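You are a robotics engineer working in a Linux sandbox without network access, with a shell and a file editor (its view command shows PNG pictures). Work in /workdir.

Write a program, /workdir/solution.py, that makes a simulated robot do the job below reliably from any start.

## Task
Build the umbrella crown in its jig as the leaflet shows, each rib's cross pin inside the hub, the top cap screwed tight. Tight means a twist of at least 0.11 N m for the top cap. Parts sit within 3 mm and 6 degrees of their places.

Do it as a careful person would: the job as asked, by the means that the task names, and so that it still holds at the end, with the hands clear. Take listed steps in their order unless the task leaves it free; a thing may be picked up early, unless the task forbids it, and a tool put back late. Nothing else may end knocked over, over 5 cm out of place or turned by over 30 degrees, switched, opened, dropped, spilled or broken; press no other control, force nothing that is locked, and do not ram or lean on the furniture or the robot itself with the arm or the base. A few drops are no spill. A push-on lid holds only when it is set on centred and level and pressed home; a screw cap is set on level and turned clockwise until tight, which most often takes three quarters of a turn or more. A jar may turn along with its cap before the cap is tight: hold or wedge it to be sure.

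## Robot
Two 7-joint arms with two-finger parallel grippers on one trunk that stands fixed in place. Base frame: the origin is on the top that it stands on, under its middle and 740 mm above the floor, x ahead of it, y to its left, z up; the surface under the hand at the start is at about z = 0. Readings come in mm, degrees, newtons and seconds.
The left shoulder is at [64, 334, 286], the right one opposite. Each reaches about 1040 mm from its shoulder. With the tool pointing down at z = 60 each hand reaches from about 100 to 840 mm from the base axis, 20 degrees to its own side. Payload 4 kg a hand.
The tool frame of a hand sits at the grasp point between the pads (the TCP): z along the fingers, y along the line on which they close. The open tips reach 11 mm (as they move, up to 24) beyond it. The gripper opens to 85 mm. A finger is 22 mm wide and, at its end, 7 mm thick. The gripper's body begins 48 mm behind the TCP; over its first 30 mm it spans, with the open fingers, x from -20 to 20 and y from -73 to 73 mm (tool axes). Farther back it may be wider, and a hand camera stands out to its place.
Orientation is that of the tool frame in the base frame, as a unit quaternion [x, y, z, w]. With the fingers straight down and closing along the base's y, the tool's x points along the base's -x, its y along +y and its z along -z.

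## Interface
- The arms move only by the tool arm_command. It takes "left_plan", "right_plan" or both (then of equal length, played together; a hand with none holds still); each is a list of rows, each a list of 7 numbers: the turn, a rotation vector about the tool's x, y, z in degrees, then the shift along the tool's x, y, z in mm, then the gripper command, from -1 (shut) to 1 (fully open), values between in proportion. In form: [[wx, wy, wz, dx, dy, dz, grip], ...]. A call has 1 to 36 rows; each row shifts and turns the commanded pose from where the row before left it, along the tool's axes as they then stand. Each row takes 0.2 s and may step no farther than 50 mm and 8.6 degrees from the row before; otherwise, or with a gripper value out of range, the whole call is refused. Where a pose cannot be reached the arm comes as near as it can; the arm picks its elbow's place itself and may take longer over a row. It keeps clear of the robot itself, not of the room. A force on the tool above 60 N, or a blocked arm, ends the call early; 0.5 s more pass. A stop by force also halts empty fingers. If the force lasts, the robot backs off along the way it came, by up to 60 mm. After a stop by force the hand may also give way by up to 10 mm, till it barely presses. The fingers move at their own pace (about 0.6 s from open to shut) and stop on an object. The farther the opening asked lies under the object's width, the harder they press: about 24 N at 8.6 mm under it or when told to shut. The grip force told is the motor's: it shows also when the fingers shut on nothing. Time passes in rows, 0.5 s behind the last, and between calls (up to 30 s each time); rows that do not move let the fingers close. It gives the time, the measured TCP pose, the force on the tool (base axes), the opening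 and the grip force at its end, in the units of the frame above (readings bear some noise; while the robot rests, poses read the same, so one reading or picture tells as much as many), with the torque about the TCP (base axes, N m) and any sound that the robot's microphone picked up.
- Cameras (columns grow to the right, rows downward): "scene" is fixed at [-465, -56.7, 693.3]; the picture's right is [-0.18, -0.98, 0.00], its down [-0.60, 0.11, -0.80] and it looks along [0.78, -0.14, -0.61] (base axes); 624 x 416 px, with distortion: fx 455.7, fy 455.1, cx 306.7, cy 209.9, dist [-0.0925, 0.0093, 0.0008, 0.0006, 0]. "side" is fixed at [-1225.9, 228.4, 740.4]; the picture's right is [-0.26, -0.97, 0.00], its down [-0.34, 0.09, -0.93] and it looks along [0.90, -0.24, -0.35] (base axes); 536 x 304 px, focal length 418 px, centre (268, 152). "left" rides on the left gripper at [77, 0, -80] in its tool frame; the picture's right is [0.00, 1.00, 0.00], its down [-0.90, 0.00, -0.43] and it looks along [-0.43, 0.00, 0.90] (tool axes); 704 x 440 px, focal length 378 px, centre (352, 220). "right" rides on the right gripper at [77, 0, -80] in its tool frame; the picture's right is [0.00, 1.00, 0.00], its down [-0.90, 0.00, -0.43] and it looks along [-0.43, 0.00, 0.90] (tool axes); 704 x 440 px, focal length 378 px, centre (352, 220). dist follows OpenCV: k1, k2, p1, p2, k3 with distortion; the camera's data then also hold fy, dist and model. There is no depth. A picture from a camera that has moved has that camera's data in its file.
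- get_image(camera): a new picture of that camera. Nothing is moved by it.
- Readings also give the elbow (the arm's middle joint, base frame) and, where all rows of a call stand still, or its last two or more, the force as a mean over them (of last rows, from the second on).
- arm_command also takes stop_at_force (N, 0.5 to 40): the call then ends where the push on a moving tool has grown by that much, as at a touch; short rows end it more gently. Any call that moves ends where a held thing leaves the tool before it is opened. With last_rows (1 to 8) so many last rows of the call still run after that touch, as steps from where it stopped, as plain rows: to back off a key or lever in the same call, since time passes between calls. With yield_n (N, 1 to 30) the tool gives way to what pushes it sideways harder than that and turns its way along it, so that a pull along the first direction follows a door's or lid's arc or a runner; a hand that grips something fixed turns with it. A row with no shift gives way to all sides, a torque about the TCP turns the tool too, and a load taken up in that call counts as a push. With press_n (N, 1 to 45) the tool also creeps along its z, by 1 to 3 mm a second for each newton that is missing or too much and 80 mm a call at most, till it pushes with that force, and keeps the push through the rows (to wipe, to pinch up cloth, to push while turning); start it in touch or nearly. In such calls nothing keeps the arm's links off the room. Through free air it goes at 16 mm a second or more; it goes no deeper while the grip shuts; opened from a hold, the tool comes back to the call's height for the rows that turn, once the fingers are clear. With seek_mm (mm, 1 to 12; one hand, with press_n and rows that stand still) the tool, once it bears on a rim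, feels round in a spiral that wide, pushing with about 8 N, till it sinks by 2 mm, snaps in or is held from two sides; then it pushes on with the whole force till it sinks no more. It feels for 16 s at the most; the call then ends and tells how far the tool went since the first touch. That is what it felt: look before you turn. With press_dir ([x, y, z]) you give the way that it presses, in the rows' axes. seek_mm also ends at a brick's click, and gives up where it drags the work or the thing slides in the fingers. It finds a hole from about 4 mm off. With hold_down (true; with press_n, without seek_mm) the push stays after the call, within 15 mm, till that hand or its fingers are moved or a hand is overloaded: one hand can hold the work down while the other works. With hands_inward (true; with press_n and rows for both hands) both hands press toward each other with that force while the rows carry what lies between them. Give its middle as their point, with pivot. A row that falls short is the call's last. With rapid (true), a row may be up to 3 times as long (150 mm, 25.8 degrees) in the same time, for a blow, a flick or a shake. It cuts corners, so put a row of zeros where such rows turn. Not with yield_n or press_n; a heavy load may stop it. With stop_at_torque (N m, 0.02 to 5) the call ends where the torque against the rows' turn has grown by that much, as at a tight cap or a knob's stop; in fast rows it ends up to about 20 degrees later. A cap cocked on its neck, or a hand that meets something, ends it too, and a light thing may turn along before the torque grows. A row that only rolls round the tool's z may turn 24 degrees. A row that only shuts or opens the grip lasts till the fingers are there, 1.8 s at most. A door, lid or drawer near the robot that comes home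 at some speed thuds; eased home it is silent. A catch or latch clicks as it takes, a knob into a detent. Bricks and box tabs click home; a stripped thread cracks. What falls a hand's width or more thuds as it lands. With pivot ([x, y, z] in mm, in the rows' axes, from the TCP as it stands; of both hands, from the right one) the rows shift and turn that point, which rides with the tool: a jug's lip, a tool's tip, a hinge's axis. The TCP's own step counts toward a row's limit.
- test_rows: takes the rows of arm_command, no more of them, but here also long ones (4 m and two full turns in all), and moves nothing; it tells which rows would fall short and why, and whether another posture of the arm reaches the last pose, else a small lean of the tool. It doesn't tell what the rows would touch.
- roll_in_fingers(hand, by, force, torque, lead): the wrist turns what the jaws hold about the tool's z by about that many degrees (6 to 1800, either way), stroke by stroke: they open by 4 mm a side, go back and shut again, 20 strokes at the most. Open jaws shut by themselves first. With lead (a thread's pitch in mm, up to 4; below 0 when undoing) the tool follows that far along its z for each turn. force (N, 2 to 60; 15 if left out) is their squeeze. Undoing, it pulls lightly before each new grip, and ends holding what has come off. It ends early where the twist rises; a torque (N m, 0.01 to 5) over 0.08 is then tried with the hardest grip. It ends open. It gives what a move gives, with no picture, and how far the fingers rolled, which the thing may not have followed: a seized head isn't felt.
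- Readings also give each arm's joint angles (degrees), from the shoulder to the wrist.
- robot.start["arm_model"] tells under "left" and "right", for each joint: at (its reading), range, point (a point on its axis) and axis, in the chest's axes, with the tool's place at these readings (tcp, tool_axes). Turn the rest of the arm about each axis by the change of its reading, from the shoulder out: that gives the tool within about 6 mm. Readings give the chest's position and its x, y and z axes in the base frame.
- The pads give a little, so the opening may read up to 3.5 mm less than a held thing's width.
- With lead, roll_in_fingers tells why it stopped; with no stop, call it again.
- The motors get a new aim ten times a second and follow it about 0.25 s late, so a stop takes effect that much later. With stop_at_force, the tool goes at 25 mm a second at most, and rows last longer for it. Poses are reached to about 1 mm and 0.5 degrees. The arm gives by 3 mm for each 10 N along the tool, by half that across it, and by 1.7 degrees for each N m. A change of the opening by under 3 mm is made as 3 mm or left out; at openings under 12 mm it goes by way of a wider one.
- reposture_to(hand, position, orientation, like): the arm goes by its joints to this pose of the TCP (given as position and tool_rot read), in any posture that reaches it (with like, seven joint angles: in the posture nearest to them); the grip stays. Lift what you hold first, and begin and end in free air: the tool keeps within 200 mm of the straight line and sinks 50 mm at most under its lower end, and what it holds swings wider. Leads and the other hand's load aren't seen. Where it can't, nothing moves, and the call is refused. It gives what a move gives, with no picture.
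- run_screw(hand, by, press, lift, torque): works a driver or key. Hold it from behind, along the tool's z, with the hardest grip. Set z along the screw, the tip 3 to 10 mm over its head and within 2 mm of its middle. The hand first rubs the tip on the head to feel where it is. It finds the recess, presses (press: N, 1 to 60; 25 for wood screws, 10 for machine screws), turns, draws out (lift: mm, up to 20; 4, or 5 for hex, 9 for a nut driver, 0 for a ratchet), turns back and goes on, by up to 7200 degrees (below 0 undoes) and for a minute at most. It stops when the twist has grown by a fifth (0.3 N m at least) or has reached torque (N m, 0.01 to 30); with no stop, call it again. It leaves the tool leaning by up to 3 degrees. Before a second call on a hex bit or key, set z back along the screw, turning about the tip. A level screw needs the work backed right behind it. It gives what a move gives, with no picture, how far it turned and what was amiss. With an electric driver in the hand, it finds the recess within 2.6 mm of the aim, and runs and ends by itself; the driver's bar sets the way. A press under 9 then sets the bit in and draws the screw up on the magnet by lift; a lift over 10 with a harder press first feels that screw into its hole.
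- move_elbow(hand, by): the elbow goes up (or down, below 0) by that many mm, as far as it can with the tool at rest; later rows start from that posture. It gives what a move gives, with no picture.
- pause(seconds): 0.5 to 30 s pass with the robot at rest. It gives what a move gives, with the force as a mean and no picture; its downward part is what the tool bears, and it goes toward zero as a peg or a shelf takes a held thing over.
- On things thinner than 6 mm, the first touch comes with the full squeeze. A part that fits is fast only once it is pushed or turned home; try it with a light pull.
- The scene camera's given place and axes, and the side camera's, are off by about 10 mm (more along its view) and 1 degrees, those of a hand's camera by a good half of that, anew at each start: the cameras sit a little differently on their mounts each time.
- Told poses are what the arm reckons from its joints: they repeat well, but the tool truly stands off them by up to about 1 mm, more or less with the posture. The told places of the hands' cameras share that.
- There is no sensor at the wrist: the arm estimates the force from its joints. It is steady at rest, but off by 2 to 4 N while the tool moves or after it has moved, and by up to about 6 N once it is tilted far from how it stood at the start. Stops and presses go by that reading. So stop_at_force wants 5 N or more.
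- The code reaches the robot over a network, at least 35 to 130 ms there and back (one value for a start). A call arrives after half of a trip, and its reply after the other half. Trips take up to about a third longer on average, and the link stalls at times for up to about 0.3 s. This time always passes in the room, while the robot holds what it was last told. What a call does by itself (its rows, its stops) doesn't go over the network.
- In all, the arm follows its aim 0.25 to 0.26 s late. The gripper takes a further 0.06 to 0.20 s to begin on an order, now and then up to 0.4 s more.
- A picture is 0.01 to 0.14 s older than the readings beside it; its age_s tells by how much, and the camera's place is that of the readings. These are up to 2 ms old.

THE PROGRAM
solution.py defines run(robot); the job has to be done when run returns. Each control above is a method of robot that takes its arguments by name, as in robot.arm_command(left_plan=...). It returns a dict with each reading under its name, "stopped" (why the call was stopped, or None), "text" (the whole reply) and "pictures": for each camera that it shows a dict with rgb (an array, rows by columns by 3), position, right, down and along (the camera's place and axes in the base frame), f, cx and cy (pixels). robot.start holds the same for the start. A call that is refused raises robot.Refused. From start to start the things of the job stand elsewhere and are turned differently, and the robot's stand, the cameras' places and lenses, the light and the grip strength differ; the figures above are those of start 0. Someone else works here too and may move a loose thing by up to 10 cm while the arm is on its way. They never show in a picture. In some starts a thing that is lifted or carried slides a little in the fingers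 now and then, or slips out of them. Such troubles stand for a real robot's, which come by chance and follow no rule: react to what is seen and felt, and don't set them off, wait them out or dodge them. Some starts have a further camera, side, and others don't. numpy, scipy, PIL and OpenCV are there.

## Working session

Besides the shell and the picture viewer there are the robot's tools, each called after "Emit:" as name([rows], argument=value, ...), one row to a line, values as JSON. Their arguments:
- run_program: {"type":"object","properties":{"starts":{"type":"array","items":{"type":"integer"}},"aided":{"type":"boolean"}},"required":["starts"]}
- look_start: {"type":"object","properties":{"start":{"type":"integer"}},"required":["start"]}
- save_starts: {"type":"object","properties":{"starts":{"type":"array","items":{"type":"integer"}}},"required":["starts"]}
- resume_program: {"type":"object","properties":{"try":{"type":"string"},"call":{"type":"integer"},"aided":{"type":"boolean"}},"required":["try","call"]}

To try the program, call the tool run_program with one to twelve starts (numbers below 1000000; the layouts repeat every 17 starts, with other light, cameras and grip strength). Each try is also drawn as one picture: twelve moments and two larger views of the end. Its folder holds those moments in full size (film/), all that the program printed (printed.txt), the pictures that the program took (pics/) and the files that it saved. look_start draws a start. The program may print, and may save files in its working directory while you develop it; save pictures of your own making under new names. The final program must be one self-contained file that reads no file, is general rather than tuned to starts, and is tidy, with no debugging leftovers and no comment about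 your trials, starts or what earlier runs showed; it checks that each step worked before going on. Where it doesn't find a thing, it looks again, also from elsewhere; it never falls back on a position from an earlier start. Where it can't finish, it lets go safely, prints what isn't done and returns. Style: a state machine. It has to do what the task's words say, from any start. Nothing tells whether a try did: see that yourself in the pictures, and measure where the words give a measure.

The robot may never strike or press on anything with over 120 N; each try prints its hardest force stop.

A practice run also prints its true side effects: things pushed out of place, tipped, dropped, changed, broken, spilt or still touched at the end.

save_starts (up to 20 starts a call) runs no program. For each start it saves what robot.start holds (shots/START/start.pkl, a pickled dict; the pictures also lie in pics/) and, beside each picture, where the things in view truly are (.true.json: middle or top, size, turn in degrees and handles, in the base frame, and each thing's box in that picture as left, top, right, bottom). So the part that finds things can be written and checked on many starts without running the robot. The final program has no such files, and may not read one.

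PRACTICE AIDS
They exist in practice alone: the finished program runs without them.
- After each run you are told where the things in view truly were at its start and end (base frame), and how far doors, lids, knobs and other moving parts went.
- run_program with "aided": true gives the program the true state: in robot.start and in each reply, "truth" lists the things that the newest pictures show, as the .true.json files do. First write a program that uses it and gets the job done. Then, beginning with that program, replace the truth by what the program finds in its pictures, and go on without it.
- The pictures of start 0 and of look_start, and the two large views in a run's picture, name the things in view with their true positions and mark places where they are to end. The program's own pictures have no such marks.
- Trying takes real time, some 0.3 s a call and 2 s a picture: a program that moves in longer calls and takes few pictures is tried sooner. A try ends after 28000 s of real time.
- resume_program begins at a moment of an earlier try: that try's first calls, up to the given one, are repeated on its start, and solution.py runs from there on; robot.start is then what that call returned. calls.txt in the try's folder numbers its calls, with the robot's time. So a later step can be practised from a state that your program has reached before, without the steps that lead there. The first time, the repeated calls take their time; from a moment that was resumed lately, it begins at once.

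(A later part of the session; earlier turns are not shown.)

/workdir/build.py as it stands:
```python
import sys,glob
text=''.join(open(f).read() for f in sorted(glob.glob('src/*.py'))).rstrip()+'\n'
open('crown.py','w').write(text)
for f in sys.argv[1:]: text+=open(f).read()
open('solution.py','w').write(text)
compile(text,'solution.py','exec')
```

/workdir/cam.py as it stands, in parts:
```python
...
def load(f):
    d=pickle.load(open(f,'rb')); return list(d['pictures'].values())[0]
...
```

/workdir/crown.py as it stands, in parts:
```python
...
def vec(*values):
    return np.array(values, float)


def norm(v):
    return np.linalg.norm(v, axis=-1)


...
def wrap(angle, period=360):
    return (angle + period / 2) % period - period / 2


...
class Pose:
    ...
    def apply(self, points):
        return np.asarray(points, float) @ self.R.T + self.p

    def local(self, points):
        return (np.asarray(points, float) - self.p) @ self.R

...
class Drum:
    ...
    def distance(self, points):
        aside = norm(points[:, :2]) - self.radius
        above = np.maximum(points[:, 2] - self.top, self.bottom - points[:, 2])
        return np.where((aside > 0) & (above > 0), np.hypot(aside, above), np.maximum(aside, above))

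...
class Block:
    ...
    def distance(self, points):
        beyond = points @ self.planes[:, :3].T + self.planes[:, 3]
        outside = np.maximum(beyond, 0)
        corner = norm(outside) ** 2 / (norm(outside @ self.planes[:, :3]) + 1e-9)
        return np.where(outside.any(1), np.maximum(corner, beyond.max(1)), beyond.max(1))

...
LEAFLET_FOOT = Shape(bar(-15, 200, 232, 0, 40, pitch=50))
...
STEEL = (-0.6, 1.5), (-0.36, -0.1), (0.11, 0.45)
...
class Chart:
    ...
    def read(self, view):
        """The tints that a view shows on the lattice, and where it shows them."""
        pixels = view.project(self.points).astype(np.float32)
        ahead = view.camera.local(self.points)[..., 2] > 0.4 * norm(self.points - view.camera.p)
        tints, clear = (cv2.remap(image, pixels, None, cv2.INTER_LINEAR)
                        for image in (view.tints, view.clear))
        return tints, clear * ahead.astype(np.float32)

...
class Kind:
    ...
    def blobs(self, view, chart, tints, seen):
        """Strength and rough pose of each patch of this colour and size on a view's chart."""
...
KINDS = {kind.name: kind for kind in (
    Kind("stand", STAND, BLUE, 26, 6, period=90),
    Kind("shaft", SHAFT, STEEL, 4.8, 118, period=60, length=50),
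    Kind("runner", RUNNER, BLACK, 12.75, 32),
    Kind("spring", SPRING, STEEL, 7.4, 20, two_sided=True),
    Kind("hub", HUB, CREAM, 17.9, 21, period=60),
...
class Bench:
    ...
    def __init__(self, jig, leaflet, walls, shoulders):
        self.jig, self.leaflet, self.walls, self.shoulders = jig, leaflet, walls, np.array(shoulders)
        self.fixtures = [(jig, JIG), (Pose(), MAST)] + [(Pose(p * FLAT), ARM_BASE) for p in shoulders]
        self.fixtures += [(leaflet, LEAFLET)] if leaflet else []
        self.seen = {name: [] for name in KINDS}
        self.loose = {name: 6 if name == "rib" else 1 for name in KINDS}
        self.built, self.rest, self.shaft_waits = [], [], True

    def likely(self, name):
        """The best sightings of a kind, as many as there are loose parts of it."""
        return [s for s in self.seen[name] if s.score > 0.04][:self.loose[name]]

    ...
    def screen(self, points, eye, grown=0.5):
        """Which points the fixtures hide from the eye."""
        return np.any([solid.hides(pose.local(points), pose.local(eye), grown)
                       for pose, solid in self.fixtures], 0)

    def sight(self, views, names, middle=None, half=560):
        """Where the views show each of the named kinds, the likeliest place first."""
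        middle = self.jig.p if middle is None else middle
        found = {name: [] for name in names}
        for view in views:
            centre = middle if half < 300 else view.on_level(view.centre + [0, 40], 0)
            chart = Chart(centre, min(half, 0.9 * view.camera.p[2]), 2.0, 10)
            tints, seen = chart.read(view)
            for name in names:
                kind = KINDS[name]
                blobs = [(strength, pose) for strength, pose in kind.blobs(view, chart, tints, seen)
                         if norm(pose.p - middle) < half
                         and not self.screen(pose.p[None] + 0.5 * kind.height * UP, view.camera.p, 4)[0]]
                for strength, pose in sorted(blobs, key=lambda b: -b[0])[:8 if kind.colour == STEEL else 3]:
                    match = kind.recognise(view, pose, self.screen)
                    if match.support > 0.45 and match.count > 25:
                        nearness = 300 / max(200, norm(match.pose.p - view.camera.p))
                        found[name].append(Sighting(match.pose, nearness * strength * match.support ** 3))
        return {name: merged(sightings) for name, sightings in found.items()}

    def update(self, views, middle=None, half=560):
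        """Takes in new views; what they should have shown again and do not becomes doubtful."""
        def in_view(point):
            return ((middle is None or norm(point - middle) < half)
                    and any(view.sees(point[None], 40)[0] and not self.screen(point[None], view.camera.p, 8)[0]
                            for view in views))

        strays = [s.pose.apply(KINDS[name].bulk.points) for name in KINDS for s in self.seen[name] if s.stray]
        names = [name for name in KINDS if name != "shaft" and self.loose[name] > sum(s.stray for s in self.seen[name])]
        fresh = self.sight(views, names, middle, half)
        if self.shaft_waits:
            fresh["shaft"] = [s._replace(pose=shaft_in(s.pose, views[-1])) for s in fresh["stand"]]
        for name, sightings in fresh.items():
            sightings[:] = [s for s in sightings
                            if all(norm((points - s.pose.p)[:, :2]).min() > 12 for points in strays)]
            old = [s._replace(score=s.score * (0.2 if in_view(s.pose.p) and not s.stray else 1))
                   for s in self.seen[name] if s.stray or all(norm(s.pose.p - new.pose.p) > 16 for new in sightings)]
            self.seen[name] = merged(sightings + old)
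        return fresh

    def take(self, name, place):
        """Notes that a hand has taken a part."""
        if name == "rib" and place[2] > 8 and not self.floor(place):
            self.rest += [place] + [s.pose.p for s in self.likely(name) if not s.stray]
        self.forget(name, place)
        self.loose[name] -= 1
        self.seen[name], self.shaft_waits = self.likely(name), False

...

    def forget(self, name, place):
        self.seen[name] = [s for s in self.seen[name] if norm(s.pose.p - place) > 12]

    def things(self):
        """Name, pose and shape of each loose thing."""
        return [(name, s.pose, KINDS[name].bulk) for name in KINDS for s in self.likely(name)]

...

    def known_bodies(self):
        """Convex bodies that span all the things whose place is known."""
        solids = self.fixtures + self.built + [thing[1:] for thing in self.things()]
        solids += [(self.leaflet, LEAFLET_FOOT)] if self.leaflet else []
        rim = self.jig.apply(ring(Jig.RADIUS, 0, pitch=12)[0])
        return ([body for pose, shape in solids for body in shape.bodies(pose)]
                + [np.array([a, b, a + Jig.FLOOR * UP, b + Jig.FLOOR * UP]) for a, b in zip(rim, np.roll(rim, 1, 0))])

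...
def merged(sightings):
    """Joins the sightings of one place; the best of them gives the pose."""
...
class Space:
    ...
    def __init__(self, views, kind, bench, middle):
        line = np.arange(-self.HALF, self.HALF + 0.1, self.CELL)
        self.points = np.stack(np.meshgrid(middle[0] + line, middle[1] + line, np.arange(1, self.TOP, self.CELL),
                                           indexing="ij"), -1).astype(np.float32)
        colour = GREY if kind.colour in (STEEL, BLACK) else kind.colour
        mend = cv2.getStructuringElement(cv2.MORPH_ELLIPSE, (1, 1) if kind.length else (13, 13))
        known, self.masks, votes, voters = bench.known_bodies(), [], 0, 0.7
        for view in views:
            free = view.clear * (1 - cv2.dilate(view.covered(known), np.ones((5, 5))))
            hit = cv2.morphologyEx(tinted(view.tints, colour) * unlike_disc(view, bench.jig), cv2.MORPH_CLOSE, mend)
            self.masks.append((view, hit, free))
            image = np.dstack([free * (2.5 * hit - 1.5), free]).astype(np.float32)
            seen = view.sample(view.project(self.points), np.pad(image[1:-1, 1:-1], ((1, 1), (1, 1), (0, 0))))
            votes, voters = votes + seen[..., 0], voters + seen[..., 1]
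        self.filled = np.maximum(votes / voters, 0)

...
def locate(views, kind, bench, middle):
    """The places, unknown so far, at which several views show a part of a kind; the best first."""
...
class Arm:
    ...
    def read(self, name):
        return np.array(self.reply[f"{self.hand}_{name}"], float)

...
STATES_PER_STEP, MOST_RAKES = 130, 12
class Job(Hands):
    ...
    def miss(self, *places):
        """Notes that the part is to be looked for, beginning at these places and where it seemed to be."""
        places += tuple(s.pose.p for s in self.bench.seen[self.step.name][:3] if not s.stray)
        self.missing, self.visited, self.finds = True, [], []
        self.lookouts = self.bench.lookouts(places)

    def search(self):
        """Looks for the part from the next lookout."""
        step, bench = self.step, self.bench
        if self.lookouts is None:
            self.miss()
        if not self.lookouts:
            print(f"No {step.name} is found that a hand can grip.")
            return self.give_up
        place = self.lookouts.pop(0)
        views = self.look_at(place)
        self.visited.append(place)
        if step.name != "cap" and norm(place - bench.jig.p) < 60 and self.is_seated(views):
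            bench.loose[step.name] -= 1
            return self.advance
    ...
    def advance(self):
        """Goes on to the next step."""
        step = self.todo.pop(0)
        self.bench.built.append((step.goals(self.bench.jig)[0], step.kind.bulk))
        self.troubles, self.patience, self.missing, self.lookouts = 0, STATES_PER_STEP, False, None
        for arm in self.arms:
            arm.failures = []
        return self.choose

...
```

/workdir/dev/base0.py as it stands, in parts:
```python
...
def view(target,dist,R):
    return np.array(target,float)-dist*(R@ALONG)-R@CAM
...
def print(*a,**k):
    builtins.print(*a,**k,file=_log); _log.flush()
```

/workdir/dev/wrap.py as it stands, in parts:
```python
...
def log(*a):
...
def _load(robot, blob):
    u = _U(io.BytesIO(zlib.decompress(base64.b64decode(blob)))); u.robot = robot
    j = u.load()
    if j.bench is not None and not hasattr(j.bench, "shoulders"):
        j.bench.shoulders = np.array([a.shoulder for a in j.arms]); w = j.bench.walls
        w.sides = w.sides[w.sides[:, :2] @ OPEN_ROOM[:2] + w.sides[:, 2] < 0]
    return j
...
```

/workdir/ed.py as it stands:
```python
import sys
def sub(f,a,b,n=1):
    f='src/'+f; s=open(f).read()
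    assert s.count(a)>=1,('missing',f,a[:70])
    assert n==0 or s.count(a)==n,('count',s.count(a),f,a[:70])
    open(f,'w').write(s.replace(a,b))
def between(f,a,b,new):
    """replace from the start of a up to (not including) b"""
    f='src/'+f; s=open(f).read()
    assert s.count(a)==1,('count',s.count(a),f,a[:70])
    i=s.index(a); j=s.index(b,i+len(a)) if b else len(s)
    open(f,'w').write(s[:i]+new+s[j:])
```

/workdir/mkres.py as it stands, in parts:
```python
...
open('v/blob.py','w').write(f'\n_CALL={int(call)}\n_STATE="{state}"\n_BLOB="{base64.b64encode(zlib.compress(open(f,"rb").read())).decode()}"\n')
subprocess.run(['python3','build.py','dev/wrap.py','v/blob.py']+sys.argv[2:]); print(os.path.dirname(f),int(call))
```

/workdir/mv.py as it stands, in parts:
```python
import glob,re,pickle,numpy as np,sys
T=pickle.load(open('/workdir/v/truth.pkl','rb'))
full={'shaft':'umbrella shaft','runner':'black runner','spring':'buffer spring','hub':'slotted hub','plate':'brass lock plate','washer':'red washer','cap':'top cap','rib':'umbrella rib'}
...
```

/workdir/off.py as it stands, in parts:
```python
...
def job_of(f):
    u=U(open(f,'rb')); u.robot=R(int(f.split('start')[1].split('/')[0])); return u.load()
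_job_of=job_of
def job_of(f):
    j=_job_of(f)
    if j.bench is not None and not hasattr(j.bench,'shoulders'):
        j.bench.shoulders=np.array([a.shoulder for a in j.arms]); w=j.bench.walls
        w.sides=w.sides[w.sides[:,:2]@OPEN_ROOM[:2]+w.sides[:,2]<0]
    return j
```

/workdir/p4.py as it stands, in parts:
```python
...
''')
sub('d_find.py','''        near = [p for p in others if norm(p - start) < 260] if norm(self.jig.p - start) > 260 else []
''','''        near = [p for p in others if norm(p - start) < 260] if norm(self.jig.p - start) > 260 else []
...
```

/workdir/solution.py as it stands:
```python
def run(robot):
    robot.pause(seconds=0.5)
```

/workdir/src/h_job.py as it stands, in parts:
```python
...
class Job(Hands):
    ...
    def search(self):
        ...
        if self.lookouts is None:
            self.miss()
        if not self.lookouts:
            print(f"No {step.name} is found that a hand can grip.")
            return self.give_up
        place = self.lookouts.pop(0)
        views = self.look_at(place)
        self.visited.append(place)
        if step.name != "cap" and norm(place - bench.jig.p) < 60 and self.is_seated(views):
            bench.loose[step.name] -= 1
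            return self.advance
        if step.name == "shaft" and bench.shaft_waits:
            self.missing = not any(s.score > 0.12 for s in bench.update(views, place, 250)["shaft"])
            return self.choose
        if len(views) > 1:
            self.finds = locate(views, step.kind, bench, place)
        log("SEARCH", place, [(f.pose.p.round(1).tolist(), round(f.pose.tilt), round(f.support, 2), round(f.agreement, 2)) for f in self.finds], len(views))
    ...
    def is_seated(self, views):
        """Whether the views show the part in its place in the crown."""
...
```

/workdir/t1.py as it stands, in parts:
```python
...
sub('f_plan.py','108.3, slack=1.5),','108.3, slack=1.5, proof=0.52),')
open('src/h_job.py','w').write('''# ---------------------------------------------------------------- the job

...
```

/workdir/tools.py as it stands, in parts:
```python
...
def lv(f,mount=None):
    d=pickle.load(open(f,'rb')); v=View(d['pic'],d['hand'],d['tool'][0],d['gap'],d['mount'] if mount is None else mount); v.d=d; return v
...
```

```bash
cd /workdir && cat > /tmp/e.py <<'EOF'
import sys; sys.path.insert(0,'/workdir')
from ed import *
sub('d_find.py','''        self.built, self.rest, self.shaft_waits = [], [], True
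''','''        self.built, self.rest, self.shaft_waits, self.trusted = [], [], True, True
''')
sub('d_find.py','''    def sight(self, views, names, middle=None, half=560):''','''    def is_open(self, point, eye):
        """Whether the eye can see a point that lies off the leaflet's foot."""
        on_foot = self.leaflet and LEAFLET_FOOT.distance(self.leaflet.local(point[None]))[0] < 3
        return not on_foot and not self.screen(point[None], eye, 4)[0]

    def score_at(self, name, place):
        """The score of the likely sighting of a kind at a place, or 0."""
        return max([s.score for s in self.likely(name) if norm(s.pose.p - place) < 16 and not s.stray], default=0)

    def sight(self, views, names, middle=None, half=560):''')
between('d_find.py','''                blobs = [(strength, pose) for strength, pose in kind.blobs''','''                    match = kind.recognise''','''                blobs = [(strength, pose) for strength, pose in kind.blobs(view, chart, tints, seen)
                         if norm(pose.p - middle) < half and self.is_open(pose.apply(kind.middle), view.camera.p)]
                blobs.sort(key=lambda blob: -blob[0] - (self.score_at(name, blob[1].p) > 0))
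                for strength, pose in blobs[:8 if kind.colour == STEEL else 3]:
''')
sub('d_find.py','''            self.seen[name] = merged(sightings + old)
''','''            again = [s._replace(score=max(s.score, self.score_at(name, s.pose.p))) for s in sightings]
            self.seen[name] = merged(again + old)
''')
sub('d_find.py','''        self.forget(name, place)
        self.loose[name] -= 1
''','''        for alike in [name] + ["cap"] * (name == "runner"):
            self.forget(alike, place, 12 if alike == name else 20)
        self.loose[name] -= 1
''')
sub('d_find.py','''    def forget(self, name, place):
        self.seen[name] = [s for s in self.seen[name] if norm(s.pose.p - place) > 12]''','''    def forget(self, name, place, reach=12):
        self.seen[name] = [s for s in self.seen[name] if norm(s.pose.p - place) > reach]''')
between('d_find.py','''    def known_bodies(self):''','''        solids += [(self.leaflet, LEAFLET_FOOT)]''','''    def known_bodies(self, sought):
        """Convex bodies that span all the things whose place is known, while one of a kind is sought."""
        solids = self.fixtures + self.built
        solids += [(s.pose, kind.bulk) for name, kind in KINDS.items()
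                   for s in self.likely(name)[:self.loose[name] - (kind is sought)] if self.trusted]
''')
sub('d_find.py','bench.known_bodies(), [], 0, 0.7','bench.known_bodies(kind), [], 0, 0.7')
sub('h_job.py','''        """Looks for the part from the next lookout."""
        step, bench = self.step, self.bench
        if self.lookouts is None:
            self.miss()
''','''        """Looks for the part from the next lookout; in a second round also where other things seemed to be."""
        step, bench = self.step, self.bench
        if self.lookouts is None:
            self.miss()
        elif not self.lookouts and bench.trusted:
            bench.trusted = False
            self.miss(*[pose.p for name, pose, _ in bench.things() if KINDS[name].colour == step.kind.colour])
''')
sub('h_job.py','''        self.troubles, self.patience, self.missing, self.lookouts = 0, STATES_PER_STEP, False, None
''','''        self.troubles, self.patience, self.missing, self.lookouts = 0, STATES_PER_STEP, False, None
        self.bench.trusted = True
''')
EOF
python3 /tmp/e.py && python3 - <<'EOF'
s=open('off.py').read()
s=s.replace("    j=_job_of(f)\n","    j=_job_of(f)\n    if j.bench is not None: j.bench.__dict__.setdefault('trusted',True)\n")
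open('off.py','w').write(s)
s=open('dev/wrap.py').read()
s=s.replace("    j = u.load()\n","    j = u.load()\n    if j.bench is not None: j.bench.__dict__.setdefault('trusted', True)\n")
open('dev/wrap.py','w').write(s)
EOF
cp crown.py /tmp/crown_old.py; python3 build.py; cat > t16.py <<'EOF'
from off import *
j=job_of('runs/045_start394/s0095_choose.pkl'); b=j.bench
views=[lv(f'runs/047_start394/v00{i}.pkl') for i in range(1,5)]
print('true sighting still listed:',[(f.pose.p.round(1).tolist(),round(f.support,2),round(f.agreement,2)) for f in locate(views,KINDS['spring'],b,vec(422,152,0))])
b.trusted=False
print('untrusted:',[(f.pose.p.round(1).tolist(),round(f.support,2),round(f.agreement,2)) for f in locate(views,KINDS['spring'],b,vec(422,152,0))])
b.trusted=True; b.loose['spring']=2
print('masked as before:',[(f.pose.p.round(1).tolist(),round(f.support,2),round(f.agreement,2)) for f in locate(views,KINDS['spring'],b,vec(422,152,0))])
b.loose['spring']=1
v=lv('runs/047_start394/first.pkl')
print([(s.pose.p.round(),round(s.score,2)) for s in b.update([v],vec(422,152,0),130)['spring']],[(s.pose.p.round(),round(s.score,2)) for s in b.seen['spring']])
EOF
python3 t16.py; grep -n "def distance" -A6 src/c_shapes.py | head -50
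```

```text
true sighting still listed: [([368.5, 201.1, -0.3], 0.45, 0.78), ([498.9, -11.1, 7.0], 0.28, 0.45), ([465.6, 13.7, 38.2], 0.16, 0.46), ([320.4, 151.7, 7.0], 0.32, 0.22)]
untrusted: [([368.5, 201.1, -0.3], 0.45, 0.78), ([362.0, 47.8, 15.3], 0.28, 0.64), ([498.9, -11.1, 7.0], 0.28, 0.45), ([320.4, 151.7, 7.0], 0.32, 0.22)]
masked as before: [([498.9, -11.1, 7.0], 0.28, 0.45), ([510.5, -1.4, 7.0], 0.25, 0.45), ([465.6, 13.7, 38.2], 0.16, 0.46), ([320.4, 151.7, 7.0], 0.32, 0.22)]
[(array([369., 202.,   0.]), 0.14)] [(array([369., 202.,   0.]), 0.36), (array([420., -71.,   0.]), 0.07), (array([ 275., -107.,    0.]), 0.05), (array([350., -39.,   0.]), 0.05), (array([ 370., -132.,    0.]), 0.03), (array([168., 377.,   0.]), 0.0)]
79:    def distance(self, points):
80-        aside = norm(points[:, :2]) - self.radius
81-        above = np.maximum(points[:, 2] - self.top, self.bottom - points[:, 2])
82-        return np.where((aside > 0) & (above > 0), np.hypot(aside, above), np.maximum(aside, above))
83-
84-    def edges(self, eye):
85-        if norm(eye[:2]) < 2 * self.radius or self.top - self.bottom < 3:
--
129:    def distance(self, points):
130-        beyond = points @ self.planes[:, :3].T + self.planes[:, 3]
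131-        outside = np.maximum(beyond, 0)
132-        corner = norm(outside) ** 2 / (norm(outside @ self.planes[:, :3]) + 1e-9)
133-        return np.where(outside.any(1), np.maximum(corner, beyond.max(1)), beyond.max(1))
134-
135-    def edges(self, eye):
--
150:    def distance(self, points):
151-        return self.shape.distance(self.pose.local(points))
152-
153-    def edges(self, eye):
154-        return moved(self.shape.outline(self.pose.local(eye)), self.pose)
155-
156-
--
166:    def distance(self, points):
167-        return np.min([solid.distance(points) for solid in self.solids], 0)
168-
169-    def outline(self, eye):
170-        edges = join([solid.edges(eye) for solid in self.solids] + self.marks)
171-        return only(edges, ~self.hides(edges[0], eye, -0.02))
172-
```

```bash
cd /workdir && cat > /tmp/e.py <<'EOF'
import sys; sys.path.insert(0,'/workdir')
from ed import *
sub('d_find.py','''        for alike in [name] + ["cap"] * (name == "runner"):
            self.forget(alike, place, 12 if alike == name else 20)
''','''        for seen_as in KINDS.keys() - {"stand"}:
            self.forget(seen_as, place)
''')
sub('d_find.py','''    def forget(self, name, place, reach=12):
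        self.seen[name] = [s for s in self.seen[name] if norm(s.pose.p - place) > reach]''','''    def forget(self, name, place):
        self.seen[name] = [s for s in self.seen[name] if norm(s.pose.p - place) > 15]''')
sub('h_job.py','''if step.name != "cap" and norm(place - bench.jig.p) < 60 and self.is_seated(views):''','''if self.grip_view and step.name != "cap" and norm(place - bench.jig.p) < 60 and self.is_seated(views):''')
sub('h_job.py','''        self.bench.trusted = True
''','''        self.bench.trusted, self.grip_view = True, None
''')
EOF
python3 /tmp/e.py; python3 build.py dev/wrap.py; cp -r src src_049; python3 - <<'EOF'
import glob,re,collections
d=collections.defaultdict(list)
for f in glob.glob('/workdir/runs/0[234]*/log.txt'):
    st=None
    for l in open(f):
        if l.startswith('   > '): st=l.split()[1]
        if l.startswith('CHECK'): d[l.split()[1],st].append(float(l.split()[-2]))
for k,v in sorted(d.items(),key=str): v=sorted(v); print(k,len(v),v[:4],v[len(v)//2],v[-3:])
d=collections.defaultdict(list)
for f in glob.glob('/workdir/runs/0[234]*/log.txt'):
    for l in open(f):
        if l.startswith('STEP'): n=l.split()[1]
        if l.startswith('NEAR'): d[n].append(float(l.split()[-1]))
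for k,v in d.items(): v=sorted(v); print('NEAR',k,len(v),v[:9],v[len(v)//2])
EOF
```

```text
('cap', 'release') 1 [0.44937209059430666] 0.44937209059430666 [0.44937209059430666]
('hub', 'release') 33 [0.45, 0.47, 0.49, 0.5] 0.58 [0.65, 0.66, 0.7]
('plate', 'release') 30 [0.54, 0.55, 0.57, 0.59] 0.72 [0.86, 0.86, 0.87]
('plate', 'search') 1 [0.31] 0.31 [0.31]
('rib', 'release') 200 [0.72, 0.7342096399404263, 0.74, 0.75] 0.87 [0.98, 0.98, 0.98]
('rib', 'search') 8 [0.08, 0.09, 0.09, 0.1] 0.1 [0.1, 0.11, 0.12]
('runner', 'release') 33 [0.63, 0.63, 0.66, 0.67] 0.75 [0.81, 0.82, 0.83]
('runner', 'search') 5 [0.12, 0.18, 0.18, 0.2] 0.18 [0.18, 0.2, 0.21]
('shaft', 'release') 34 [0.14, 0.51, 0.59, 0.6] 0.66 [0.79, 0.7943889826963147, 0.8]
('shaft', 'search') 1 [0.2] 0.2 [0.2]
('spring', 'release') 33 [0.37, 0.41, 0.41, 0.4533652288573129] 0.62 [0.72, 0.75, 0.75]
('spring', 'search') 1 [0.25] 0.25 [0.25]
('washer', 'release') 30 [0.45, 0.49, 0.5, 0.52] 0.6274626949494961 [0.77, 0.8, 0.83]
NEAR shaft 37 [0.59, 0.64, 0.6752070334412706, 0.6859521157178488, 0.69, 0.7, 0.72, 0.74, 0.7583935990123873] 0.81
NEAR runner 82 [0.05, 0.64, 0.6496586780420086, 0.65, 0.65, 0.6579053514144, 0.6666338231603978, 0.67, 0.6794002676608673] 0.7410259747806983
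NEAR spring 67 [0.03, 0.05, 0.19, 0.22, 0.39, 0.41, 0.46, 0.46, 0.46] 0.56
NEAR hub 53 [0.56, 0.5777949572081612, 0.58, 0.59, 0.6, 0.6032636348799905, 0.6043294526500584, 0.61, 0.61] 0.66
NEAR rib 269 [0.64, 0.71, 0.73, 0.74, 0.74, 0.75, 0.76, 0.76, 0.76] 0.9
NEAR plate 77 [0.02, 0.4979757085020243, 0.5265486725663717, 0.543010752688172, 0.6069868995633187, 0.6489795918367347, 0.7066560417051739, 0.74, 0.76] 0.85
NEAR washer 87 [0.01, 0.08, 0.64, 0.65, 0.68, 0.69, 0.69, 0.7, 0.7] 0.85
NEAR cap 47 [0.42, 0.48, 0.49, 0.5070170028686523, 0.52, 0.52, 0.52, 0.52, 0.53] 0.62
```

```bash
cd /workdir && ls && wc -l src/*.py solution.py
```

```text
an1.py
build.py
cam.py
cover.py
crown.py
dev
disc.py
disc2.py
disc3.py
e1.py
ed.py
fitjig.py
lay.py
lg.sh
loc.py
meas.py
mkres.py
mont.py
mv.py
names.py
off.py
ortho.py
p1.py
p2.py
p3.py
p4.py
pics
rk.py
rl.sh
runs
shots
sim.py
slips.py
solution.py
src
src_026
src_027
src_030
src_040
src_049
src_old3
start0
t1.py
t10.py
t11.py
t12.py
t13.py
t16.py
t2.py
t3.py
t4.py
t5.py
t6.py
t7.py
t8.py
t9.py
tools.py
tr.sh
v
   118 src/a_head.py
   244 src/b_view.py
   270 src/c_shapes.py
   519 src/d_find.py
   216 src/e_arm.py
   299 src/f_plan.py
   113 src/g_move.py
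   591 src/h_job.py
  2466 solution.py
  4836 total
```

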